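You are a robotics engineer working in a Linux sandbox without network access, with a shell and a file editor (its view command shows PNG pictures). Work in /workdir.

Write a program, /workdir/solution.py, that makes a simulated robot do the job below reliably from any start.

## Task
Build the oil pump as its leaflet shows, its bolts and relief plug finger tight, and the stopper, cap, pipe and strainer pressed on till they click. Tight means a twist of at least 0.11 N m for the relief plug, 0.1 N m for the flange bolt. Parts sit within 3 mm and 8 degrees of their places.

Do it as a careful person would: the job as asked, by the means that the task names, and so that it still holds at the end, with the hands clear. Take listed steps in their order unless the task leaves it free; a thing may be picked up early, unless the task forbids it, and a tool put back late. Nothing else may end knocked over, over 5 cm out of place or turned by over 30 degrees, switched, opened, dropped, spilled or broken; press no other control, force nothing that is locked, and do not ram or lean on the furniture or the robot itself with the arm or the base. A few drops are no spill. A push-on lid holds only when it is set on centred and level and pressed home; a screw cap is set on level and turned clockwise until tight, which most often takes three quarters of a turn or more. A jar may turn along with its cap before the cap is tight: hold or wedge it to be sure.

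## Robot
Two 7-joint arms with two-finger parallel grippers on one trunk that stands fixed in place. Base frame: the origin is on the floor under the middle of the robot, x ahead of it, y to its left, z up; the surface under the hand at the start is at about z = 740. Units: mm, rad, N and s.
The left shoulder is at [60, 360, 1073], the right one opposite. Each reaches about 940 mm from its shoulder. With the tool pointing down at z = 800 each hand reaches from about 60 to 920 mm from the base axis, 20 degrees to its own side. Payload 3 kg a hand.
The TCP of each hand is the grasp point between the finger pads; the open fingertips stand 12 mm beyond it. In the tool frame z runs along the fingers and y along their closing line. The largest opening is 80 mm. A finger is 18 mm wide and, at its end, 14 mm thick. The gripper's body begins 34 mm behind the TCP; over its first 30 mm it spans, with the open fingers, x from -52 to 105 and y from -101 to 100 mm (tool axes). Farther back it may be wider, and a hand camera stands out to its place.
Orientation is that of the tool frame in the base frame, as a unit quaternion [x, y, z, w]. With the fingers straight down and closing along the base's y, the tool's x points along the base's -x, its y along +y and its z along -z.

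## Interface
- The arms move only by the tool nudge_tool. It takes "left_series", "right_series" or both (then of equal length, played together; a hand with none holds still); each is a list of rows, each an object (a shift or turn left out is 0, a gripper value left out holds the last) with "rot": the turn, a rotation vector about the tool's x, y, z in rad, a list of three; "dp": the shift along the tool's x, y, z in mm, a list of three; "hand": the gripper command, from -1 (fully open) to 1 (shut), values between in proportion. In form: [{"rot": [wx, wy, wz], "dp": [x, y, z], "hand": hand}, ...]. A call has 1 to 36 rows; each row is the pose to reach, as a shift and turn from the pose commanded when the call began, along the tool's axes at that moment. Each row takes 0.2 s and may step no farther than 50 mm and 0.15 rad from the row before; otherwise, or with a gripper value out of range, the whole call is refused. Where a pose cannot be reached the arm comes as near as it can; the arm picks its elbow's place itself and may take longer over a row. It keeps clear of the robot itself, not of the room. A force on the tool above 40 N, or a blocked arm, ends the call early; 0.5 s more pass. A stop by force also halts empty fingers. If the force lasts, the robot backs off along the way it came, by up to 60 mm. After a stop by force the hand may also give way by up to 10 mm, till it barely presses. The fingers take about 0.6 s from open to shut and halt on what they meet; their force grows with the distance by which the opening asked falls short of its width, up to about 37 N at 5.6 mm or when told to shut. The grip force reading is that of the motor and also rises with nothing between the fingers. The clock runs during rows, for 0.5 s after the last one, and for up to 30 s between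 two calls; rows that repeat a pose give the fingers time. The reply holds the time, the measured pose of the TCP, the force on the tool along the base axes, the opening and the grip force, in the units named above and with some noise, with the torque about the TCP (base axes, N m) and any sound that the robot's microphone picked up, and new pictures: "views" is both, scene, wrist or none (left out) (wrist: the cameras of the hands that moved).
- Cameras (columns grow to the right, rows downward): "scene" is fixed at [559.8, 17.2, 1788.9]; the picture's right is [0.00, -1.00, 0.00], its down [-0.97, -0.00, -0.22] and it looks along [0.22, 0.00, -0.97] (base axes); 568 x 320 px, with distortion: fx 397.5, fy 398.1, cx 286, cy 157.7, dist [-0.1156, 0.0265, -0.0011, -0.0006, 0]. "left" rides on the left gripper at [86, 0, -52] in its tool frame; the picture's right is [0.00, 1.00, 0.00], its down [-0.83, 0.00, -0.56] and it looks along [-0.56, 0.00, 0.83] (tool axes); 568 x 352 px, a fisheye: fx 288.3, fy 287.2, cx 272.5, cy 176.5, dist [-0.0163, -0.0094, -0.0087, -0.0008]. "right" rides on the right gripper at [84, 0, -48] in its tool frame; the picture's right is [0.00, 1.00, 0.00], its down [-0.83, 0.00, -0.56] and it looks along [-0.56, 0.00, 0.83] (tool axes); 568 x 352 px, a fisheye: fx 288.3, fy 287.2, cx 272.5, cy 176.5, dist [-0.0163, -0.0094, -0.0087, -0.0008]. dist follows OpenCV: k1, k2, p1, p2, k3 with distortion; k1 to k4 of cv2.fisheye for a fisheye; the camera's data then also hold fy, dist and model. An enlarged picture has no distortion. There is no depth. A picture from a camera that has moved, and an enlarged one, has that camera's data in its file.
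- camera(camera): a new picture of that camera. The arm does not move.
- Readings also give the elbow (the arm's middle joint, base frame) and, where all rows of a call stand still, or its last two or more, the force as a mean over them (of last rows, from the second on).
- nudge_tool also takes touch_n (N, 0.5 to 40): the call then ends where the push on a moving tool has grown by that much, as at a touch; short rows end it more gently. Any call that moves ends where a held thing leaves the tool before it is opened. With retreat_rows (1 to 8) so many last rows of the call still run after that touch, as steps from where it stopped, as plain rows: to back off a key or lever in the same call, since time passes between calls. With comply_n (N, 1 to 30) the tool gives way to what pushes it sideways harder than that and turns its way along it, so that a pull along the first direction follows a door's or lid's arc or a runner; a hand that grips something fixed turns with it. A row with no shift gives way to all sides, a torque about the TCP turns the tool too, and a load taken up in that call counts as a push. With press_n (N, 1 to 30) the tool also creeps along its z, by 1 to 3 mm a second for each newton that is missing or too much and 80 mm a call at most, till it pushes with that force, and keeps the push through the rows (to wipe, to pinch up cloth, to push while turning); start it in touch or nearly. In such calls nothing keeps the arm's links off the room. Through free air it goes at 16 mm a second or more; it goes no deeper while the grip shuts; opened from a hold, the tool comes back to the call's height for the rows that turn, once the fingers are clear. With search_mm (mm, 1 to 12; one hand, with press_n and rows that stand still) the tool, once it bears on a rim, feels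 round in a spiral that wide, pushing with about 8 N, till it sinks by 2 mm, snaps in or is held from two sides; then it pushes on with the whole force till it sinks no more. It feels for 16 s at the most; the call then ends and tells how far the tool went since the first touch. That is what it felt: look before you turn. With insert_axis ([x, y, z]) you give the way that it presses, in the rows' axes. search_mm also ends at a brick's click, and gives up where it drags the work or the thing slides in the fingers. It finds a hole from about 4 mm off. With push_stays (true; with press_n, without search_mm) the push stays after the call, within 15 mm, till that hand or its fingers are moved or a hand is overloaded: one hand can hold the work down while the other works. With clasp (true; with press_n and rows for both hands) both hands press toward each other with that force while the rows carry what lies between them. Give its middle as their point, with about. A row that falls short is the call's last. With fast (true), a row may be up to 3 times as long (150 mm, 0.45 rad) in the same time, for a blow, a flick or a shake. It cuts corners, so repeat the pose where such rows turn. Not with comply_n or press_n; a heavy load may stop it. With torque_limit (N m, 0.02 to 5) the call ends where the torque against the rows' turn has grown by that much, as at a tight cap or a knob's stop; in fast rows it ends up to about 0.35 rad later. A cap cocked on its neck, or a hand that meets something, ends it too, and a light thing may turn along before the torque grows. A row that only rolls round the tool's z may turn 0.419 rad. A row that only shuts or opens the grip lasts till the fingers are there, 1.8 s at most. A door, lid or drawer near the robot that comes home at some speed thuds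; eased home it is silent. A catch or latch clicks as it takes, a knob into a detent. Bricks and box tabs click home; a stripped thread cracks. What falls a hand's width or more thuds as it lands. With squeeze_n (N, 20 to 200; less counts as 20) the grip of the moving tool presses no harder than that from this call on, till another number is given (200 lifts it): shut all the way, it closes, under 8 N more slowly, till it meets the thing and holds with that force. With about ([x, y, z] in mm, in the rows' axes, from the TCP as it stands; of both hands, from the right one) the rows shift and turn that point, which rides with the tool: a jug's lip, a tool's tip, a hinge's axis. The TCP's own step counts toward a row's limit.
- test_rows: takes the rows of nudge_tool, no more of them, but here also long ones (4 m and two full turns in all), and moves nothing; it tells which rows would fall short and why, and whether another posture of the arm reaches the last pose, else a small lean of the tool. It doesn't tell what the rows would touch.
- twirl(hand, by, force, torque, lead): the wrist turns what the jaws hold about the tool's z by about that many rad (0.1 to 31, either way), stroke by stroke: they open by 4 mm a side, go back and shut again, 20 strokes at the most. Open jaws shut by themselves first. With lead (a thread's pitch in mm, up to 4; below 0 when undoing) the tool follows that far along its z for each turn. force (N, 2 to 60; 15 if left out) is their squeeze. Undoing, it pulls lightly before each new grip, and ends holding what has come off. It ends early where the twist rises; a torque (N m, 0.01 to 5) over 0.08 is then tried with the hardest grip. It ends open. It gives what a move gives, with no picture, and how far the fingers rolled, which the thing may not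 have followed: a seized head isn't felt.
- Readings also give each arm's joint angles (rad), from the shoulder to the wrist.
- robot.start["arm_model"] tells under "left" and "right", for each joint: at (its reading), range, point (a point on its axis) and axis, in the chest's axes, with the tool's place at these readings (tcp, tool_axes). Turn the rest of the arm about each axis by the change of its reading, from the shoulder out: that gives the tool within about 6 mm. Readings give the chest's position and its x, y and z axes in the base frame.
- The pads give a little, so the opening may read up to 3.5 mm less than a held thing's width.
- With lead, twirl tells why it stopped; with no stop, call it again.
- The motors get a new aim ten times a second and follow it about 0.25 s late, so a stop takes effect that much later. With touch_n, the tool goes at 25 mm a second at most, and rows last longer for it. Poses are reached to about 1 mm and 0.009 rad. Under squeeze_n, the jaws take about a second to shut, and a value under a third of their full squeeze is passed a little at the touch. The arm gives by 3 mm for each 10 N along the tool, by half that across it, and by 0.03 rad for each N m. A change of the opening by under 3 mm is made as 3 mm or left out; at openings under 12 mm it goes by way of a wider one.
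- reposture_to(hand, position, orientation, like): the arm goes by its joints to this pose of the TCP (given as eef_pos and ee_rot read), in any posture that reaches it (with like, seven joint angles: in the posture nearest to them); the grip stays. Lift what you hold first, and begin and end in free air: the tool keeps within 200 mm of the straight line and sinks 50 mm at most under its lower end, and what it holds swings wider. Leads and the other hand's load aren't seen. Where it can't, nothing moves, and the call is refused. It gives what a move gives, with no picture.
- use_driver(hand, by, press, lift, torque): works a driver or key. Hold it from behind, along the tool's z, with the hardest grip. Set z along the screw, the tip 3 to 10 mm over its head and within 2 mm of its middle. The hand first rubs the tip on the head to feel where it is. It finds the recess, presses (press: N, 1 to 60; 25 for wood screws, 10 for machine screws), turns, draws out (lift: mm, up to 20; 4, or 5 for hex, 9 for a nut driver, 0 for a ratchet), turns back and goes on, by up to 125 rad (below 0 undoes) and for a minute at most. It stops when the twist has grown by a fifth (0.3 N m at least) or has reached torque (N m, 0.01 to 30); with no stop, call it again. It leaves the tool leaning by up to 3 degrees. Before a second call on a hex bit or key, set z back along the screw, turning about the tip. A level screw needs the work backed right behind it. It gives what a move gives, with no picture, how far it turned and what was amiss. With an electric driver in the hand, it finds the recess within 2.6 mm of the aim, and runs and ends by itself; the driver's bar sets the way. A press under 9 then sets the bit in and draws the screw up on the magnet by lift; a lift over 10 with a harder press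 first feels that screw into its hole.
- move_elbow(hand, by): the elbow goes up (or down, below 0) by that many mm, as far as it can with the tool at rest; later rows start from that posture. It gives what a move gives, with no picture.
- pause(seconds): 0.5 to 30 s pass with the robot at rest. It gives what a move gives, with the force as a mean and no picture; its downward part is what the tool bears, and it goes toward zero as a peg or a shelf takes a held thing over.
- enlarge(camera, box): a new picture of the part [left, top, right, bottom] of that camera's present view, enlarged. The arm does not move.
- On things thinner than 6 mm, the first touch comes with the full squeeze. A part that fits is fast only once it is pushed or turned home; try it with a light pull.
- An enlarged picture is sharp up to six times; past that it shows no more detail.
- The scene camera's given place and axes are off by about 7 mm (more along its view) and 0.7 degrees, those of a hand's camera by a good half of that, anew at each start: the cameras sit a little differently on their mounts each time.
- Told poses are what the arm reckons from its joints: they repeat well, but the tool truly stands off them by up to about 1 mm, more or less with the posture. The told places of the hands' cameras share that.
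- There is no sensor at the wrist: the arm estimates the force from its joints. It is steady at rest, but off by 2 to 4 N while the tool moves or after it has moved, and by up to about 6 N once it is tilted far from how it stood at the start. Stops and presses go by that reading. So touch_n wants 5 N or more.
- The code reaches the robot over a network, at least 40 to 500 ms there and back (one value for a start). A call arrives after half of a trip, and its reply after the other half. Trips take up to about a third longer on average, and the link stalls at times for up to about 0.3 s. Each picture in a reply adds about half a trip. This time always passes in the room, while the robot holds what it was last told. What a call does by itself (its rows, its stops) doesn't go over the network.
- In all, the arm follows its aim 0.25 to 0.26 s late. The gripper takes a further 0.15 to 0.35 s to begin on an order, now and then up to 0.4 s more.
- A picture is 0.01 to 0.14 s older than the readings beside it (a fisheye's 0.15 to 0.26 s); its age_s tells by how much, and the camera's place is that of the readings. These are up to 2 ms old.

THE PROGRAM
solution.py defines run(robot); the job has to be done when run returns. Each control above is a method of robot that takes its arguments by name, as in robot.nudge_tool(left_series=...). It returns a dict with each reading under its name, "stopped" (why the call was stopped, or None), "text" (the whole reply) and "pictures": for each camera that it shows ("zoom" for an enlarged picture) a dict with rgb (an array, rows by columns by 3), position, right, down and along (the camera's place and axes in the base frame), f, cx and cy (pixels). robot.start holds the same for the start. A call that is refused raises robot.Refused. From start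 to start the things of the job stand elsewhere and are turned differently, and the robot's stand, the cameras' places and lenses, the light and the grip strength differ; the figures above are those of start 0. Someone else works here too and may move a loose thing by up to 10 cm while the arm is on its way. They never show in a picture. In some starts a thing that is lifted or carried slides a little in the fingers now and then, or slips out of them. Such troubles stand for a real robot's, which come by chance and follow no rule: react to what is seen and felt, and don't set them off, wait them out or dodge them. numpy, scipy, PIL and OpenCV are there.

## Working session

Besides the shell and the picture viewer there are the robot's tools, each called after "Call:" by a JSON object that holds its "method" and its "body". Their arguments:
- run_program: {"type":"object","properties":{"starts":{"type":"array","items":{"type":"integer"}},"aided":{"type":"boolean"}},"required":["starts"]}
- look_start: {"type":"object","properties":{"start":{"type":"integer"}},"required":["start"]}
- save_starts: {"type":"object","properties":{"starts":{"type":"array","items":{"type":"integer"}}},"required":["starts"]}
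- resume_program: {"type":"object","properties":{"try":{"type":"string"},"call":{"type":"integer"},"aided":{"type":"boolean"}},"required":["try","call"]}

Start 0 reads:
clock: 0.0
left_eef_pos: [545.7, 247.3, 1046.4]
left_ee_rot: [0.0, 1.0, 0.0, 0.0]
left_wrist_force: [0.0, 0.0, 0.0]
left_torque: [0.0, 0.0, 0.0]
left_finger_gap: 79.9
left_grip_force: 0.0
left_joint angles: [0.112, -0.119, 0.115, 2.274, 0.016, 0.986, 0.216]
left_elbow: [103.1, 346.0, 1396.0]
right_eef_pos: [600.3, -235.4, 1031.6]
right_ee_rot: [0.0, 1.0, 0.0, 0.0]
right_wrist_force: [0.0, 0.0, 0.0]
right_torque: [0.0, 0.0, 0.0]
right_finger_gap: 79.9
right_grip_force: 0.1
right_joint angles: [0.138, 0.061, 0.091, 2.1, -0.007, 0.983, 0.23]
right_elbow: [159.0, -339.1, 1383.1]
chest position: [-0.2, 0.0, 1073.2]
chest axes: [[1.0, 0.0, 0.0], [0.0, 1.0, 0.0], [0.0, 0.0, 1.0]]
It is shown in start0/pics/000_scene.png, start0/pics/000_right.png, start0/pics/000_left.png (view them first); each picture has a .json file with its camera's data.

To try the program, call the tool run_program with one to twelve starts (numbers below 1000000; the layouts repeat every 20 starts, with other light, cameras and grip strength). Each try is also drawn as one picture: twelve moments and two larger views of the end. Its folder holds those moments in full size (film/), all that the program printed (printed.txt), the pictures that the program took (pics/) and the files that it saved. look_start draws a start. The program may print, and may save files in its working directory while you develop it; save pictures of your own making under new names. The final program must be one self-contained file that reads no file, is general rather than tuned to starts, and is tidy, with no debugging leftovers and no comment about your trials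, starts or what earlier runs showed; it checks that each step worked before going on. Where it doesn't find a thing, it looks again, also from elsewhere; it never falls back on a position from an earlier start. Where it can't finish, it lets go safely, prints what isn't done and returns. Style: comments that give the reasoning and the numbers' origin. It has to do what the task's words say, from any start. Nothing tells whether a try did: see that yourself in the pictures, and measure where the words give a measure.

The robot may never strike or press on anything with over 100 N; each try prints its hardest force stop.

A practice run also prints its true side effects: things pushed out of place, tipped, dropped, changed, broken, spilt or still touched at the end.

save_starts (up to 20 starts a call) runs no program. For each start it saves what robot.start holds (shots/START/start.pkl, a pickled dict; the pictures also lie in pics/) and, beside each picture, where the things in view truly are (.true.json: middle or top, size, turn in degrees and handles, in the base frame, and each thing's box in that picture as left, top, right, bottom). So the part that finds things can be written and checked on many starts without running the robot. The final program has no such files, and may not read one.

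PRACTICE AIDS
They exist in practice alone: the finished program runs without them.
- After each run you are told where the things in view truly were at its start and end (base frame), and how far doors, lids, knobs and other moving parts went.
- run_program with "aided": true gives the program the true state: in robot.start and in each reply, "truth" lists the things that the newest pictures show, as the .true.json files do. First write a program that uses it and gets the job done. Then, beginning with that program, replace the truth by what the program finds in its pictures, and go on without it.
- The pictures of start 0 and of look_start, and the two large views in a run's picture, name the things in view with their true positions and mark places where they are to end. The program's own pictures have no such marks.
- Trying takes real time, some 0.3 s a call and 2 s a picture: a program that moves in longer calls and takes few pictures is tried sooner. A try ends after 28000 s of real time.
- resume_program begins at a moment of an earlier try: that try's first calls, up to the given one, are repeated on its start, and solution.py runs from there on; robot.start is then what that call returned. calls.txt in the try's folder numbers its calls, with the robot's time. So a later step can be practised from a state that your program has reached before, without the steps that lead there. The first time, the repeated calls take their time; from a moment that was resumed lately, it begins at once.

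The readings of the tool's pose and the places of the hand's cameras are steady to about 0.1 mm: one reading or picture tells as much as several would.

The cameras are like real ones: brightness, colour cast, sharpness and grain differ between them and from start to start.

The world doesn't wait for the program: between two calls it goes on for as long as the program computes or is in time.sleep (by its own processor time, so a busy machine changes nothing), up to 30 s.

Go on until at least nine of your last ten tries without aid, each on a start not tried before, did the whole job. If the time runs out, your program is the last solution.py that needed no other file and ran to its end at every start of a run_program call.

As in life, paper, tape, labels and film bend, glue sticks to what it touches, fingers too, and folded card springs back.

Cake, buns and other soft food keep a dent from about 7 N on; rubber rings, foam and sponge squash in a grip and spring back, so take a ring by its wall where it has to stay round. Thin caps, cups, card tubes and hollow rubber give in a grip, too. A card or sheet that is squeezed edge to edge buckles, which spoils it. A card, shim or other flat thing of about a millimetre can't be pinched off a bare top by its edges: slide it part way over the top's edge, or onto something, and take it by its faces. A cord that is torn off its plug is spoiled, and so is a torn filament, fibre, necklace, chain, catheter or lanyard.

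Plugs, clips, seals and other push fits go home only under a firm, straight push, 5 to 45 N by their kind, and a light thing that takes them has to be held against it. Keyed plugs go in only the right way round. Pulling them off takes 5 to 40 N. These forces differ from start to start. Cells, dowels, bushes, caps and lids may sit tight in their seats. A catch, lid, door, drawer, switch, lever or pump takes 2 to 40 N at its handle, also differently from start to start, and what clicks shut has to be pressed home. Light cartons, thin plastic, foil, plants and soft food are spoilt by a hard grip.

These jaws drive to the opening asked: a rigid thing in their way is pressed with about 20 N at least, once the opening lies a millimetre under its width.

```bash
cd /workdir; ls -laR . | head -50; cat start0/pics/*.json; nproc; free -g; python3 -c "import cv2, numpy, scipy; print(cv2.__version__, numpy.__version__, scipy.__version__)"
```

```text
.:
total 16
drwxr-xr-x  4 agent agent 4096 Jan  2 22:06 .
drwxr-xr-x 22 root  root  4096 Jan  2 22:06 ..
drwxr-xr-x  2 agent agent 4096 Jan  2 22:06 pics
drwxr-xr-x  3 agent agent 4096 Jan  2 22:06 start0

./pics:
total 8
drwxr-xr-x 2 agent agent 4096 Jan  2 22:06 .
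drwxr-xr-x 4 agent agent 4096 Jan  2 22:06 ..

./start0:
total 12
drwxr-xr-x 3 agent agent 4096 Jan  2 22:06 .
drwxr-xr-x 4 agent agent 4096 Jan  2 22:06 ..
drwxr-xr-x 2 agent agent 4096 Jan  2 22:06 pics

./start0/pics:
total 896
drwxr-xr-x 2 agent agent   4096 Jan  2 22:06 .
drwxr-xr-x 3 agent agent   4096 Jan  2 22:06 ..
-rw-r--r-- 1 agent agent    272 Jan  1  1970 000_left.json
-rw-r--r-- 1 agent agent 300375 Jan  1  1970 000_left.png
-rw-r--r-- 1 agent agent    273 Jan  1  1970 000_right.json
-rw-r--r-- 1 agent agent 337886 Jan  1  1970 000_right.png
-rw-r--r-- 1 agent agent    271 Jan  1  1970 000_scene.json
-rw-r--r-- 1 agent agent 251374 Jan  1  1970 000_scene.png
{"position": [458.1, 247.5, 1097.5], "right": [0.0003, 1.0, -0.0002], "down": [0.8278, -0.0001, 0.561], "along": [0.561, -0.0004, -0.8278], "f": 288.3, "cx": 272.5, "cy": 176.5, "fy": 287.2, "dist": [-0.0163, -0.0094, -0.0087, -0.0008], "model": "fisheye", "age_s": 0.178}{"position": [516.6, -236.5, 1078.5], "right": [0.0002, 1.0, 0.0004], "down": [0.8276, -0.0003, 0.5613], "along": [0.5613, 0.0002, -0.8276], "f": 288.3, "cx": 272.5, "cy": 176.5, "fy": 287.2, "dist": [-0.0163, -0.0094, -0.0087, -0.0008], "model": "fisheye", "age_s": 0.185}{"position": [559.8, 17.2, 1788.9], "right": [0.0043, -1.0, 0.0], "down": [-0.9749, -0.0042, -0.2226], "along": [0.2226, 0.001, -0.9749], "f": 397.5, "cx": 286.0, "cy": 157.7, "fy": 398.1, "dist": [-0.1156, 0.0265, -0.0011, -0.0006, 0], "model": "radial", "age_s": 0.057}2
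               total        used        free      shared  buff/cache   available
Mem:               3           0           3           0           0           3
Swap:              0           0           0
4.12.0 2.3.5 1.16.1
```

View /workdir/start0/pics/000_scene.png

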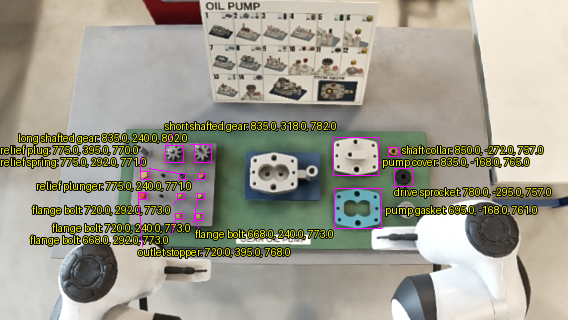

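View /workdir/start0/pics/000_right.png

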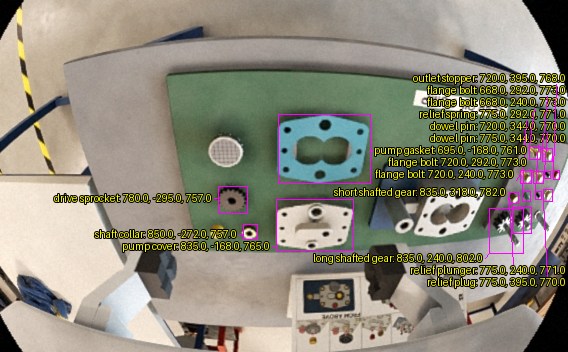

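View /workdir/start0/pics/000_left.png

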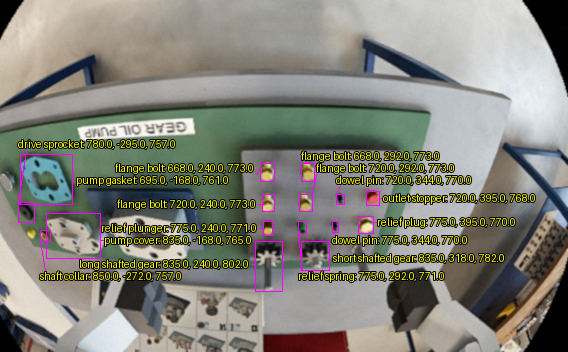

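Call:
{"method": "save_starts", "body": {"starts": [0,1,2,3,4,5,6,7,8,9,10,11,12,13,14,15,16,17,18,19]}}

```text
shots/0: start.pkl, pics/000_scene.true.json, pics/000_right.true.json, pics/000_left.true.json
shots/1: start.pkl, pics/000_scene.true.json, pics/000_right.true.json, pics/000_left.true.json
shots/2: start.pkl, pics/000_scene.true.json, pics/000_right.true.json, pics/000_left.true.json
shots/3: start.pkl, pics/000_scene.true.json, pics/000_right.true.json, pics/000_left.true.json
shots/4: start.pkl, pics/000_scene.true.json, pics/000_right.true.json, pics/000_left.true.json
shots/5: start.pkl, pics/000_scene.true.json, pics/000_right.true.json, pics/000_left.true.json
shots/6: start.pkl, pics/000_scene.true.json, pics/000_right.true.json, pics/000_left.true.json
shots/7: start.pkl, pics/000_scene.true.json, pics/000_right.true.json, pics/000_left.true.json
shots/8: start.pkl, pics/000_scene.true.json, pics/000_right.true.json, pics/000_left.true.json
shots/9: start.pkl, pics/000_scene.true.json, pics/000_right.true.json, pics/000_left.true.json
shots/10: start.pkl, pics/000_scene.true.json, pics/000_right.true.json, pics/000_left.true.json
shots/11: start.pkl, pics/000_scene.true.json, pics/000_right.true.json, pics/000_left.true.json
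shots/12: start.pkl, pics/000_scene.true.json, pics/000_right.true.json, pics/000_left.true.json
shots/13: start.pkl, pics/000_scene.true.json, pics/000_right.true.json, pics/000_left.true.json
shots/14: start.pkl, pics/000_scene.true.json, pics/000_right.true.json, pics/000_left.true.json
shots/15: start.pkl, pics/000_scene.true.json, pics/000_right.true.json, pics/000_left.true.json
shots/16: start.pkl, pics/000_scene.true.json, pics/000_right.true.json, pics/000_left.true.json
shots/17: start.pkl, pics/000_scene.true.json, pics/000_right.true.json, pics/000_left.true.json
shots/18: start.pkl, pics/000_scene.true.json, pics/000_right.true.json, pics/000_left.true.json
shots/19: start.pkl, pics/000_scene.true.json, pics/000_right.true.json, pics/000_left.true.json
```

```bash
cd /workdir; ls -R shots | head -30; cat shots/0/pics/*scene*.true.json; python3 -c "
import pickle
s=pickle.load(open('shots/0/start.pkl','rb'))
for k,v in s.items():
    if k=='pictures':
        for c,p in v.items(): print(c,{a:(b if a!='rgb' else b.shape) for a,b in p.items()})
    else: print(k,v)
"
```

```text
shots:
0
1
10
11
12
13
14
15
16
17
18
19
2
3
4
5
6
7
8
9

shots/0:
pics
start.pkl

shots/0/pics:
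000_left.json
000_left.png
000_left.true.json
{"time_s": 0.0, "things": [{"name": "long shafted gear", "centre": [835.0, 240.0, 802.0], "size": [43.0, 43.0, 92.0], "yaw": -90.0, "tilt": 0, "foot_top_z": [756.0, 848.0], "box": [194, 144, 211, 162]}, {"name": "short shafted gear", "centre": [835.0, 318.0, 782.0], "size": [43.0, 43.0, 52.0], "yaw": -90.0, "tilt": 0, "foot_top_z": [756.0, 808.0], "box": [165, 145, 183, 162]}, {"name": "dowel pin", "centre": [775.0, 344.0, 770.0], "size": [8.0, 8.0, 21.0], "yaw": -90.0, "tilt": 0, "foot_top_z": [760.0, 781.0]}, {"name": "dowel pin", "centre": [720.0, 344.0, 770.0], "size": [8.0, 8.0, 21.0], "yaw": -90.0, "tilt": 0, "foot_top_z": [760.0, 781.0]}, {"name": "relief plunger", "centre": [775.0, 240.0, 771.0], "size": [14.0, 14.0, 22.0], "yaw": -90.0, "tilt": 0, "foot_top_z": [760.0, 782.0], "box": [198, 173, 205, 179]}, {"name": "relief spring", "centre": [775.0, 292.0, 771.0], "size": [12.0, 12.0, 23.0], "yaw": -90.0, "tilt": 0, "foot_top_z": [760.0, 783.0], "box": [179, 173, 185, 179]}, {"name": "pump gasket", "centre": [695.0, -168.0, 761.0], "size": [119.0, 103.0, 2.0], "yaw": -90.0, "tilt": 0, "foot_top_z": [760.0, 762.0], "box": [334, 188, 381, 228]}, {"name": "pump cover", "centre": [835.0, -168.0, 765.0], "size": [119.0, 103.0, 26.0], "yaw": -90.0, "tilt": 0, "foot_top_z": [752.0, 778.0], "box": [333, 137, 378, 175]}, {"name": "shaft collar", "centre": [850.0, -272.0, 757.0], "size": [22.0, 22.0, 10.0], "yaw": -90.0, "tilt": 0, "foot_top_z": [752.0, 762.0], "box": [388, 147, 398, 156]}, {"name": "drive sprocket", "centre": [780.0, -295.0, 757.0], "size": [44.0, 44.0, 11.0], "yaw": -90.0, "tilt": 0, "foot_top_z": [752.0, 763.0], "box": [394, 168, 412, 186]}, {"name": "relief plug", "centre": [775.0, 395.0, 770.0], "size": [23.0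, 23.0, 20.0], "yaw": -90.0, "tilt": 0, "foot_top_z": [760.0, 780.0], "box": [140, 171, 149, 179]}, {"name": "flange bolt", "centre": [720.0, 240.0, 773.0], "size": [17.0, 17.0, 36.0], "yaw": -90.0, "tilt": 0, "foot_top_z": [755.0, 791.0], "box": [197, 193, 204, 199]}, {"name": "flange bolt", "centre": [720.0, 292.0, 773.0], "size": [17.0, 17.0, 36.0], "yaw": -90.0, "tilt": 0, "foot_top_z": [755.0, 791.0], "box": [177, 193, 184, 199]}, {"name": "flange bolt", "centre": [668.0, 240.0, 773.0], "size": [17.0, 17.0, 36.0], "yaw": -90.0, "tilt": 0, "foot_top_z": [755.0, 791.0], "box": [195, 213, 202, 220]}, {"name": "flange bolt", "centre": [668.0, 292.0, 773.0], "size": [17.0, 17.0, 36.0], "yaw": -90.0, "tilt": 0, "foot_top_z": [755.0, 791.0], "box": [175, 213, 182, 219]}, {"name": "outlet stopper", "centre": [720.0, 395.0, 768.0], "size": [18.0, 18.0, 19.0], "yaw": -90.0, "tilt": 0, "foot_top_z": [759.0, 778.0], "box": [138, 192, 146, 199]}]}stopped None
text clock: 0.0
left_eef_pos: [545.7, 247.3, 1046.4]
left_ee_rot: [0.0, 1.0, 0.0, 0.0]
left_wrist_force: [0.0, 0.0, 0.0]
left_torque: [0.0, 0.0, 0.0]
left_finger_gap: 79.9
left_grip_force: 0.0
left_joint angles: [0.112, -0.119, 0.115, 2.274, 0.016, 0.986, 0.216]
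left_elbow: [103.1, 346.0, 1396.0]
right_eef_pos: [600.3, -235.4, 1031.6]
right_ee_rot: [0.0, 1.0, 0.0, 0.0]
right_wrist_force: [0.0, 0.0, 0.0]
right_torque: [0.0, 0.0, 0.0]
right_finger_gap: 79.9
right_grip_force: 0.1
right_joint angles: [0.138, 0.061, 0.091, 2.1, -0.007, 0.983, 0.23]
right_elbow: [159.0, -339.1, 1383.1]
chest position: [-0.2, 0.0, 1073.2]
chest axes: [[1.0, 0.0, 0.0], [0.0, 1.0, 0.0], [0.0, 0.0, 1.0]]
clock 0.0
left_eef_pos [545.7, 247.3, 1046.4]
left_ee_rot [0.0, 1.0, 0.0, 0.0]
left_wrist_force [0.0, 0.0, 0.0]
left_torque [0.0, 0.0, 0.0]
left_finger_gap 79.9
left_grip_force 0.0
left_joint angles [0.112, -0.119, 0.115, 2.274, 0.016, 0.986, 0.216]
left_elbow [103.1, 346.0, 1396.0]
right_eef_pos [600.3, -235.4, 1031.6]
right_ee_rot [0.0, 1.0, 0.0, 0.0]
right_wrist_force [0.0, 0.0, 0.0]
right_torque [0.0, 0.0, 0.0]
right_finger_gap 79.9
right_grip_force 0.1
right_joint angles [0.138, 0.061, 0.091, 2.1, -0.007, 0.983, 0.23]
right_elbow [159.0, -339.1, 1383.1]
chest position [-0.2, 0.0, 1073.2]
chest axes [[1.0, 0.0, 0.0], [0.0, 1.0, 0.0], [0.0, 0.0, 1.0]]
scene {'position': array([ 559.8,   17.2, 1788.9]), 'right': array([ 0.0043, -1.    ,  0.    ]), 'down': array([-0.9749, -0.0042, -0.2226]), 'along': array([ 0.2226,  0.001 , -0.9749]), 'f': 397.5, 'cx': 286.0, 'cy': 157.7, 'fy': 398.1, 'dist': array([-0.1156,  0.0265, -0.0011, -0.0006,  0.    ]), 'model': 'radial', 'age_s': 0.057, 'rgb': (320, 568, 3)}
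right {'position': array([ 516.6, -236.5, 1078.5]), 'right': array([2.e-04, 1.e+00, 4.e-04]), 'down': array([ 8.276e-01, -3.000e-04,  5.613e-01]), 'along': array([ 5.613e-01,  2.000e-04, -8.276e-01]), 'f': 288.3, 'cx': 272.5, 'cy': 176.5, 'fy': 287.2, 'dist': array([-0.0163, -0.0094, -0.0087, -0.0008]), 'model': 'fisheye', 'age_s': 0.185, 'rgb': (352, 568, 3)}
left {'position': array([ 458.1,  247.5, 1097.5]), 'right': array([ 3.e-04,  1.e+00, -2.e-04]), 'down': array([ 8.278e-01, -1.000e-04,  5.610e-01]), 'along': array([ 5.610e-01, -4.000e-04, -8.278e-01]), 'f': 288.3, 'cx': 272.5, 'cy': 176.5, 'fy': 287.2, 'dist': array([-0.0163, -0.0094, -0.0087, -0.0008]), 'model': 'fisheye', 'age_s': 0.178, 'rgb': (352, 568, 3)}
arm_model {'left': {'at': [0.11118, -0.11833, 0.11432, 2.27347, 0.01623, 0.98594, 0.21572], 'range': [[-2.86234, 2.86234], [-1.72788, 1.72788], [-2.86234, 2.86234], [0.10472, 3.03687], [-2.86234, 2.86234], [-0.57596, 3.12414], [-3.64774, 2.07694]], 'point': [[60.0, 360.0, 0.0], [60.0, 360.0, 0.0], [22.9, 364.1, 313.8], [102.8, 345.7, 323.5], [459.7, 266.1, 180.2], [459.7, 266.1, 180.2], [545.6, 247.3, 73.2]], 'axis': [[0.0, 0.0, -1.0], [0.1109, 0.9938, 0.0], [0.1172, -0.0131, -0.993], [0.2228, 0.9748, 0.0135], [-0.8143, 0.1785, 0.5522], [0.2141, 0.9768, 0.0], [0.0002, 0.0, 1.0]], 'slides': [False, False, False, False, False, False, False], 'tcp': [545.6, 247.3, -26.8], 'tool_axes': [[-1.0, 0.0001, 0.0002], [0.0001, 1.0, 0.0], [-0.0002, 0.0, -1.0]]}, 'right': {'at': [0.13718, 0.06039, 0.09058, 2.09963, -0.00628, 0.9821, 0.23091], 'range': [[-2.86234, 2.86234], [-1.72788, 1.72788], [-2.86234, 2.86234], [0.10472, 3.03687], [-2.86234, 2.86234], [-0.57596, 3.12414], [-3.64774, 2.07694]], 'point': [[60.0, -360.0, 0.0], [60.0, -360.0, 0.0], [78.9, -357.4, 315.4],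 [159.1, -338.8, 310.5], [514.6, -255.7, 165.7], [514.6, -255.7, 165.7], [600.3, -235.5, 58.7]], 'axis': [[0.0, 0.0, 1.0], [-0.1368, 0.9906, 0.0], [0.0598, 0.0083, 0.9982], [-0.2256, 0.9742, 0.0055], [0.8094, 0.1905, -0.5556], [-0.229, 0.9734, 0.0002], [-0.0003, 0.0002, -1.0]], 'slides': [False, False, False, False, False, False, False], 'tcp': [600.2, -235.5, -41.3], 'tool_axes': [[-1.0, -0.0001, 0.0003], [-0.0001, 1.0, 0.0002], [-0.0003, 0.0002, -1.0]]}}
```

```bash
cd /workdir; cat > solution.py <<'E'
def run(robot):
    r = robot.enlarge(camera="scene", box=[195, 0, 370, 110])
    print(r["text"], {k:(v if k!='rgb' else v.shape) for k,v in r['pictures']['zoom'].items()})
    for box in ([200,5,285,55],[280,5,365,55],[200,55,285,105],[280,55,365,105],[130,130,225,230],[235,140,330,210],[325,125,430,235]):
        robot.enlarge(camera="scene", box=box)
    print(robot.start.get("truth"))
E
python3 - <<'E'
from PIL import Image
import pickle
W=Image.new('RGB',(568*3,320*4))
for i in range(12):
    s=pickle.load(open(f'/workdir/shots/{i}/start.pkl','rb'))
    W.paste(Image.fromarray(s['pictures']['scene']['rgb']),(568*(i%3),320*(i//3)))
W.save('/workdir/m0.png')
W=Image.new('RGB',(568*3,320*3))
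for i in range(12,20):
    s=pickle.load(open(f'/workdir/shots/{i}/start.pkl','rb'))
    W.paste(Image.fromarray(s['pictures']['scene']['rgb']),(568*((i-12)%3),320*((i-12)//3)))
W.save('/workdir/m1.png')
E
```

```text
(no output)
```

Call:
{"method": "run_program", "body": {"starts": [0], "aided": true}}

```text
start 0: the program ran to its end; ended at 2 s after 8 calls; force stops 0; side effects: none; picture: runs/002_start0/film.png
truly, at the start (base frame, mm): long shafted gear middle [835.0, 240.0, 802.0], turned -90.0 degrees; short shafted gear middle [835.0, 318.0, 782.0], turned -90.0 degrees; dowel pin middle [775.0, 344.0, 770.0], turned -90.0 degrees; dowel pin middle [720.0, 344.0, 770.0], turned -90.0 degrees; relief plunger middle [775.0, 240.0, 771.0], turned -90.0 degrees; relief spring middle [775.0, 292.0, 771.0], turned -90.0 degrees; pump gasket middle [695.0, -168.0, 761.0], turned -90.0 degrees; pump cover middle [835.0, -168.0, 765.0], turned -90.0 degrees; shaft collar middle [850.0, -272.0, 757.0], turned -90.0 degrees; drive sprocket middle [780.0, -295.0, 757.0], turned -90.0 degrees; relief plug middle [775.0, 395.0, 770.0], turned -90.0 degrees; flange bolt middle [720.0, 240.0, 773.0], turned -90.0 degrees; flange bolt middle [720.0, 292.0, 773.0], turned -90.0 degrees; flange bolt middle [668.0, 240.0, 773.0], turned -90.0 degrees; flange bolt middle [668.0, 292.0, 773.0], turned -90.0 degrees; outlet stopper middle [720.0, 395.0, 768.0], turned -90.0 degrees
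truly, at the end (base frame, mm): long shafted gear middle [835.0, 240.0, 802.0], turned -90.0 degrees; short shafted gear middle [835.0, 318.0, 782.0], turned -90.0 degrees; dowel pin middle [775.0, 344.0, 770.0], turned -90.0 degrees; dowel pin middle [720.0, 344.0, 770.0], turned -90.0 degrees; relief plunger middle [775.0, 240.0, 771.0], turned -90.0 degrees; relief spring middle [775.0, 292.0, 771.0], turned -90.0 degrees; pump gasket middle [695.0, -168.0, 761.0], turned -90.0 degrees; pump cover middle [835.0, -168.0, 765.0], turned -90.0 degrees; shaft collar middle [850.0, -272.0, 757.0], turned -90.0 degrees; drive sprocket middle [780.0, -295.0, 757.0], turned -90.0 degrees; relief plug middle [775.0, 395.0, 770.0], turned -90.0 degrees; flange bolt middle [720.0, 240.0, 773.0], turned -90.0 degrees; flange bolt middle [720.0, 292.0, 773.0], turned -90.0 degrees; flange bolt middle [668.0, 240.0, 773.0], turned -90.0 degrees; flange bolt middle [668.0, 292.0, 773.0], turned -90.0 degrees; outlet stopper middle [720.0, 395.0, 768.0], turned -90.0 degrees
788.9]), 'right': array([ 0.0043, -1.    ,  0.    ]), 'down': array([-0.9749, -0.0042, -0.2226]), 'along': array([ 0.2226,  0.001 , -0.9749]), 'f': 1118.4, 'cx': 294.0, 'cy': 453.1, 'age_s': 0.034, 'rgb': (319, 568, 3)}
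[{'name': 'long shafted gear', 'centre': [835.0, 240.0, 802.0], 'size': [43.0, 43.0, 92.0], 'yaw': -90.0, 'tilt': 0, 'foot_top_z': [756.0, 848.0]}, {'name': 'short shafted gear', 'centre': [835.0, 318.0, 782.0], 'size': [43.0, 43.0, 52.0], 'yaw': -90.0, 'tilt': 0, 'foot_top_z': [756.0, 808.0]}, {'name': 'dowel pin', 'centre': [775.0, 344.0, 770.0], 'size': [8.0, 8.0, 21.0], 'yaw': -90.0, 'tilt': 0, 'foot_top_z': [760.0, 781.0]}, {'name': 'dowel pin', 'centre': [720.0, 344.0, 770.0], 'size': [8.0, 8.0, 21.0], 'yaw': -90.0, 'tilt': 0, 'foot_top_z': [760.0, 781.0]}, {'name': 'relief plunger', 'centre': [775.0, 240.0, 771.0], 'size': [14.0, 14.0, 22.0], 'yaw': -90.0, 'tilt': 0, 'foot_top_z': [760.0, 782.0]}, {'name': 'relief spring', 'centre': [775.0, 292.0, 771.0], 'size': [12.0, 12.0, 23.0], 'yaw': -90.0, 'tilt': 0, 'foot_top_z': [760.0, 783.0]}, {'name': 'pump gasket', 'centre': [695.0, -168.0, 761.0], 'size': [119.0, 103.0, 2.0], 'yaw': -90.0, 'tilt': 0, 'foot_top_z': [760.0, 762.0]}, {'name': 'pump cover', 'centre': [835.0, -168.0, 765.0], 'size': [119.0, 103.0, 26.0], 'yaw': -90.0, 'tilt': 0, 'foot_top_z': [752.0, 778.0]}, {'name': 'shaft collar', 'centre': [850.0, -272.0, 757.0], 'size': [22.0, 22.0, 10.0], 'yaw': -90.0, 'tilt': 0, 'foot_top_z': [752.0, 762.0]}, {'name': 'drive sprocket', 'centre': [780.0, -295.0, 757.0], 'size': [44.0, 44.0, 11.0], 'yaw': -90.0, 'tilt': 0, 'foot_top_z': [752.0, 763.0]}, {'name': 'relief plug', 'centre': [775.0, 395.0, 770.0], 'size': [23.0, 23.0, 20.0], 'yaw': -90.0, 'tilt': 0, 'foot_top_z': [760.0, 780.0]}, {'name': 'flange bolt', 'centre': [720.0, 240.0, 773.0], 'size': [17.0, 17.0, 36.0], 'yaw': -90.0, 'tilt': 0, 'foot_top_z': [755.0, 791.0]}, {'name': 'flange bolt', 'centre': [720.0, 292.0, 773.0], 'size': [17.0, 17.0, 36.0], 'yaw':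 -90.0, 'tilt': 0, 'foot_top_z': [755.0, 791.0]}, {'name': 'flange bolt', 'centre': [668.0, 240.0, 773.0], 'size': [17.0, 17.0, 36.0], 'yaw': -90.0, 'tilt': 0, 'foot_top_z': [755.0, 791.0]}, {'name': 'flange bolt', 'centre': [668.0, 292.0, 773.0], 'size': [17.0, 17.0, 36.0], 'yaw': -90.0, 'tilt': 0, 'foot_top_z': [755.0, 791.0]}, {'name': 'outlet stopper', 'centre': [720.0, 395.0, 768.0], 'size': [18.0, 18.0, 19.0], 'yaw': -90.0, 'tilt': 0, 'foot_top_z': [759.0, 778.0]}]
```

View /workdir/m0.png

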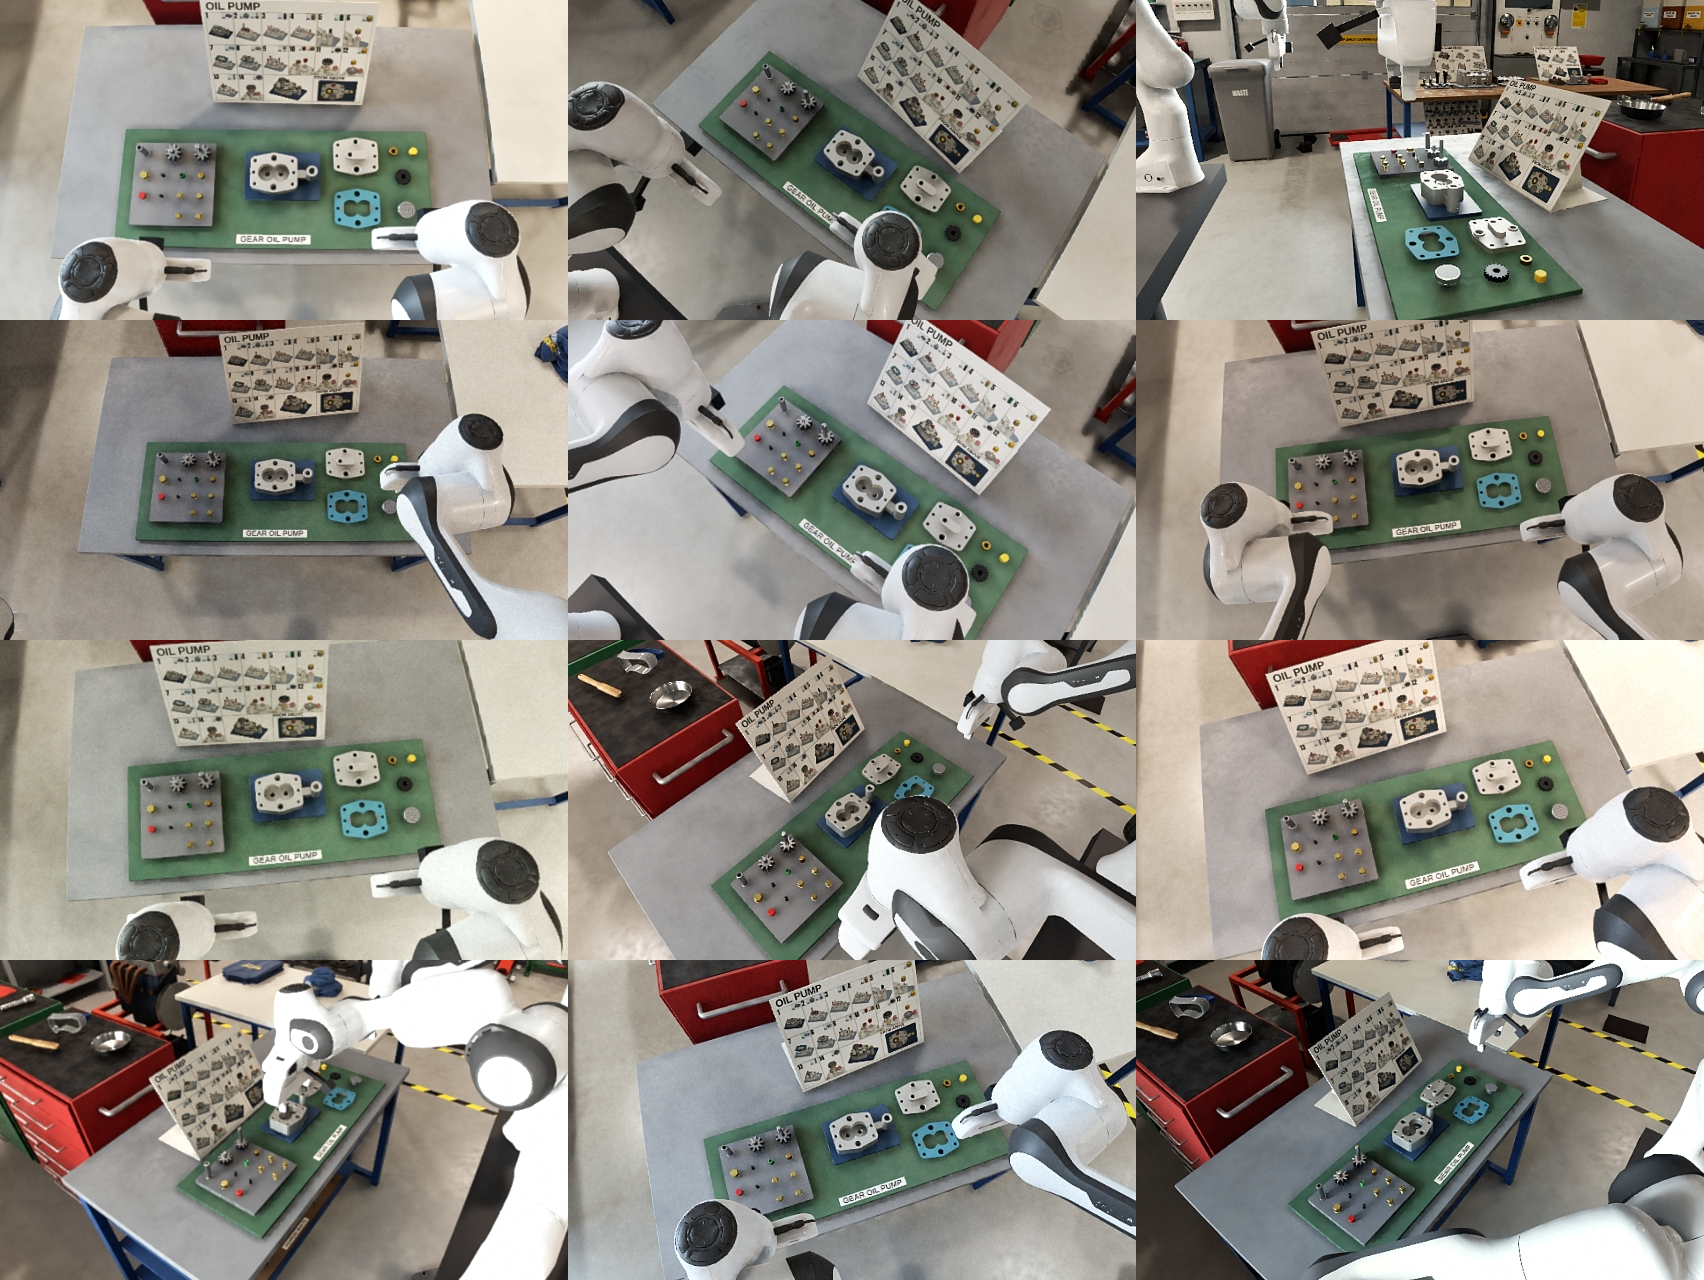

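View /workdir/m1.png

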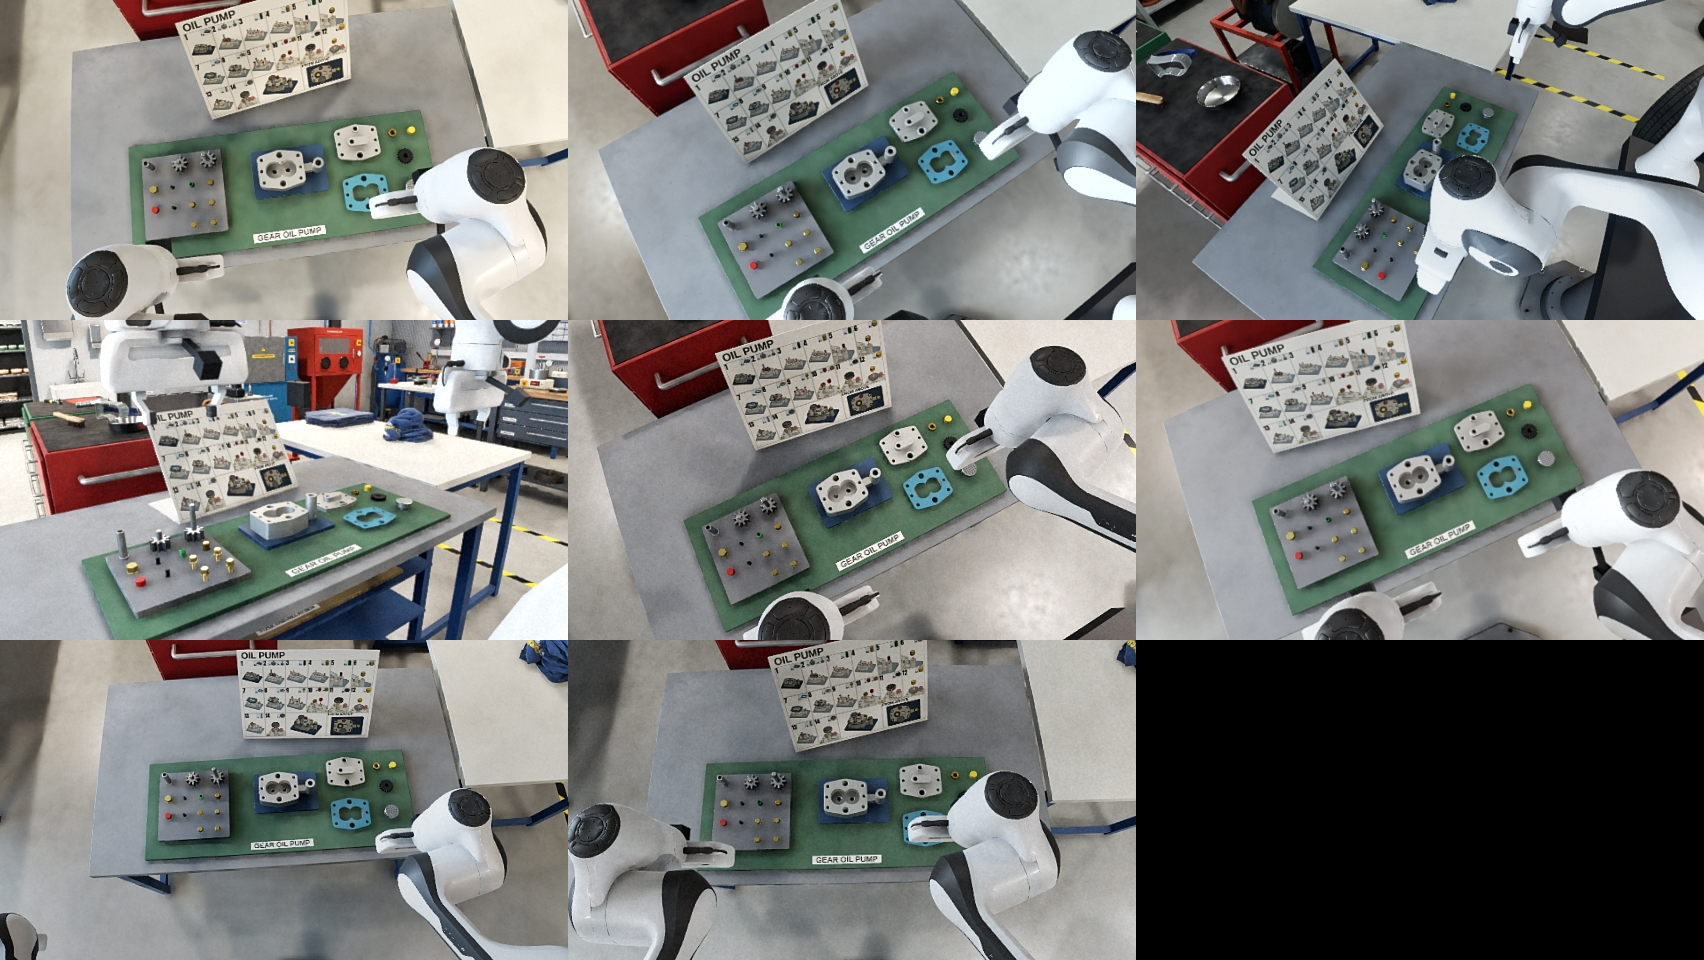

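```bash
cd /workdir; ls runs/002_start0 runs/002_start0/pics; cat runs/002_start0/calls.txt; python3 - <<'E'
from PIL import Image
import glob
fs=sorted(glob.glob('/workdir/runs/002_start0/pics/*zoom*.png'))
print(fs)
W=Image.new('RGB',(568*2,330*2))
for i,f in enumerate(fs[1:5]):
    im=Image.open(f); print(im.size)
    W.paste(im,(568*(i%2),330*(i//2)))
W=W.resize((W.width*3//2,W.height*3//2),Image.LANCZOS)
W.save('/workdir/m0.png')
W=Image.new('RGB',(568*2,330*2))
for i,f in enumerate(fs[5:]):
    im=Image.open(f); print(im.size)
    W.paste(im,(568*(i%2),330*(i//2)))
W=W.resize((W.width*3//2,W.height*3//2),Image.LANCZOS)
W.save('/workdir/m1.png')
E
```

```text
runs/002_start0:
calls.txt
film
film.png
pics
printed.txt
solution.py

runs/002_start0/pics:
000_left.json
000_left.png
000_right.json
000_right.png
000_scene.json
000_scene.png
001_zoom.json
001_zoom.png
002_zoom.json
002_zoom.png
003_zoom.json
003_zoom.png
004_zoom.json
004_zoom.png
005_zoom.json
005_zoom.png
006_zoom.json
006_zoom.png
007_zoom.json
007_zoom.png
008_zoom.json
008_zoom.png
1 0.1 s enlarge
2 0.4 s enlarge
3 0.6 s enlarge
4 0.9 s enlarge
5 1.1 s enlarge
6 1.4 s enlarge
7 1.7 s enlarge
8 1.9 s enlarge
['/workdir/runs/002_start0/pics/001_zoom.png', '/workdir/runs/002_start0/pics/002_zoom.png', '/workdir/runs/002_start0/pics/003_zoom.png', '/workdir/runs/002_start0/pics/004_zoom.png', '/workdir/runs/002_start0/pics/005_zoom.png', '/workdir/runs/002_start0/pics/006_zoom.png', '/workdir/runs/002_start0/pics/007_zoom.png', '/workdir/runs/002_start0/pics/008_zoom.png']
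(568, 319)
(568, 319)
(568, 319)
(568, 319)
(568, 319)
(568, 319)
(568, 319)
```

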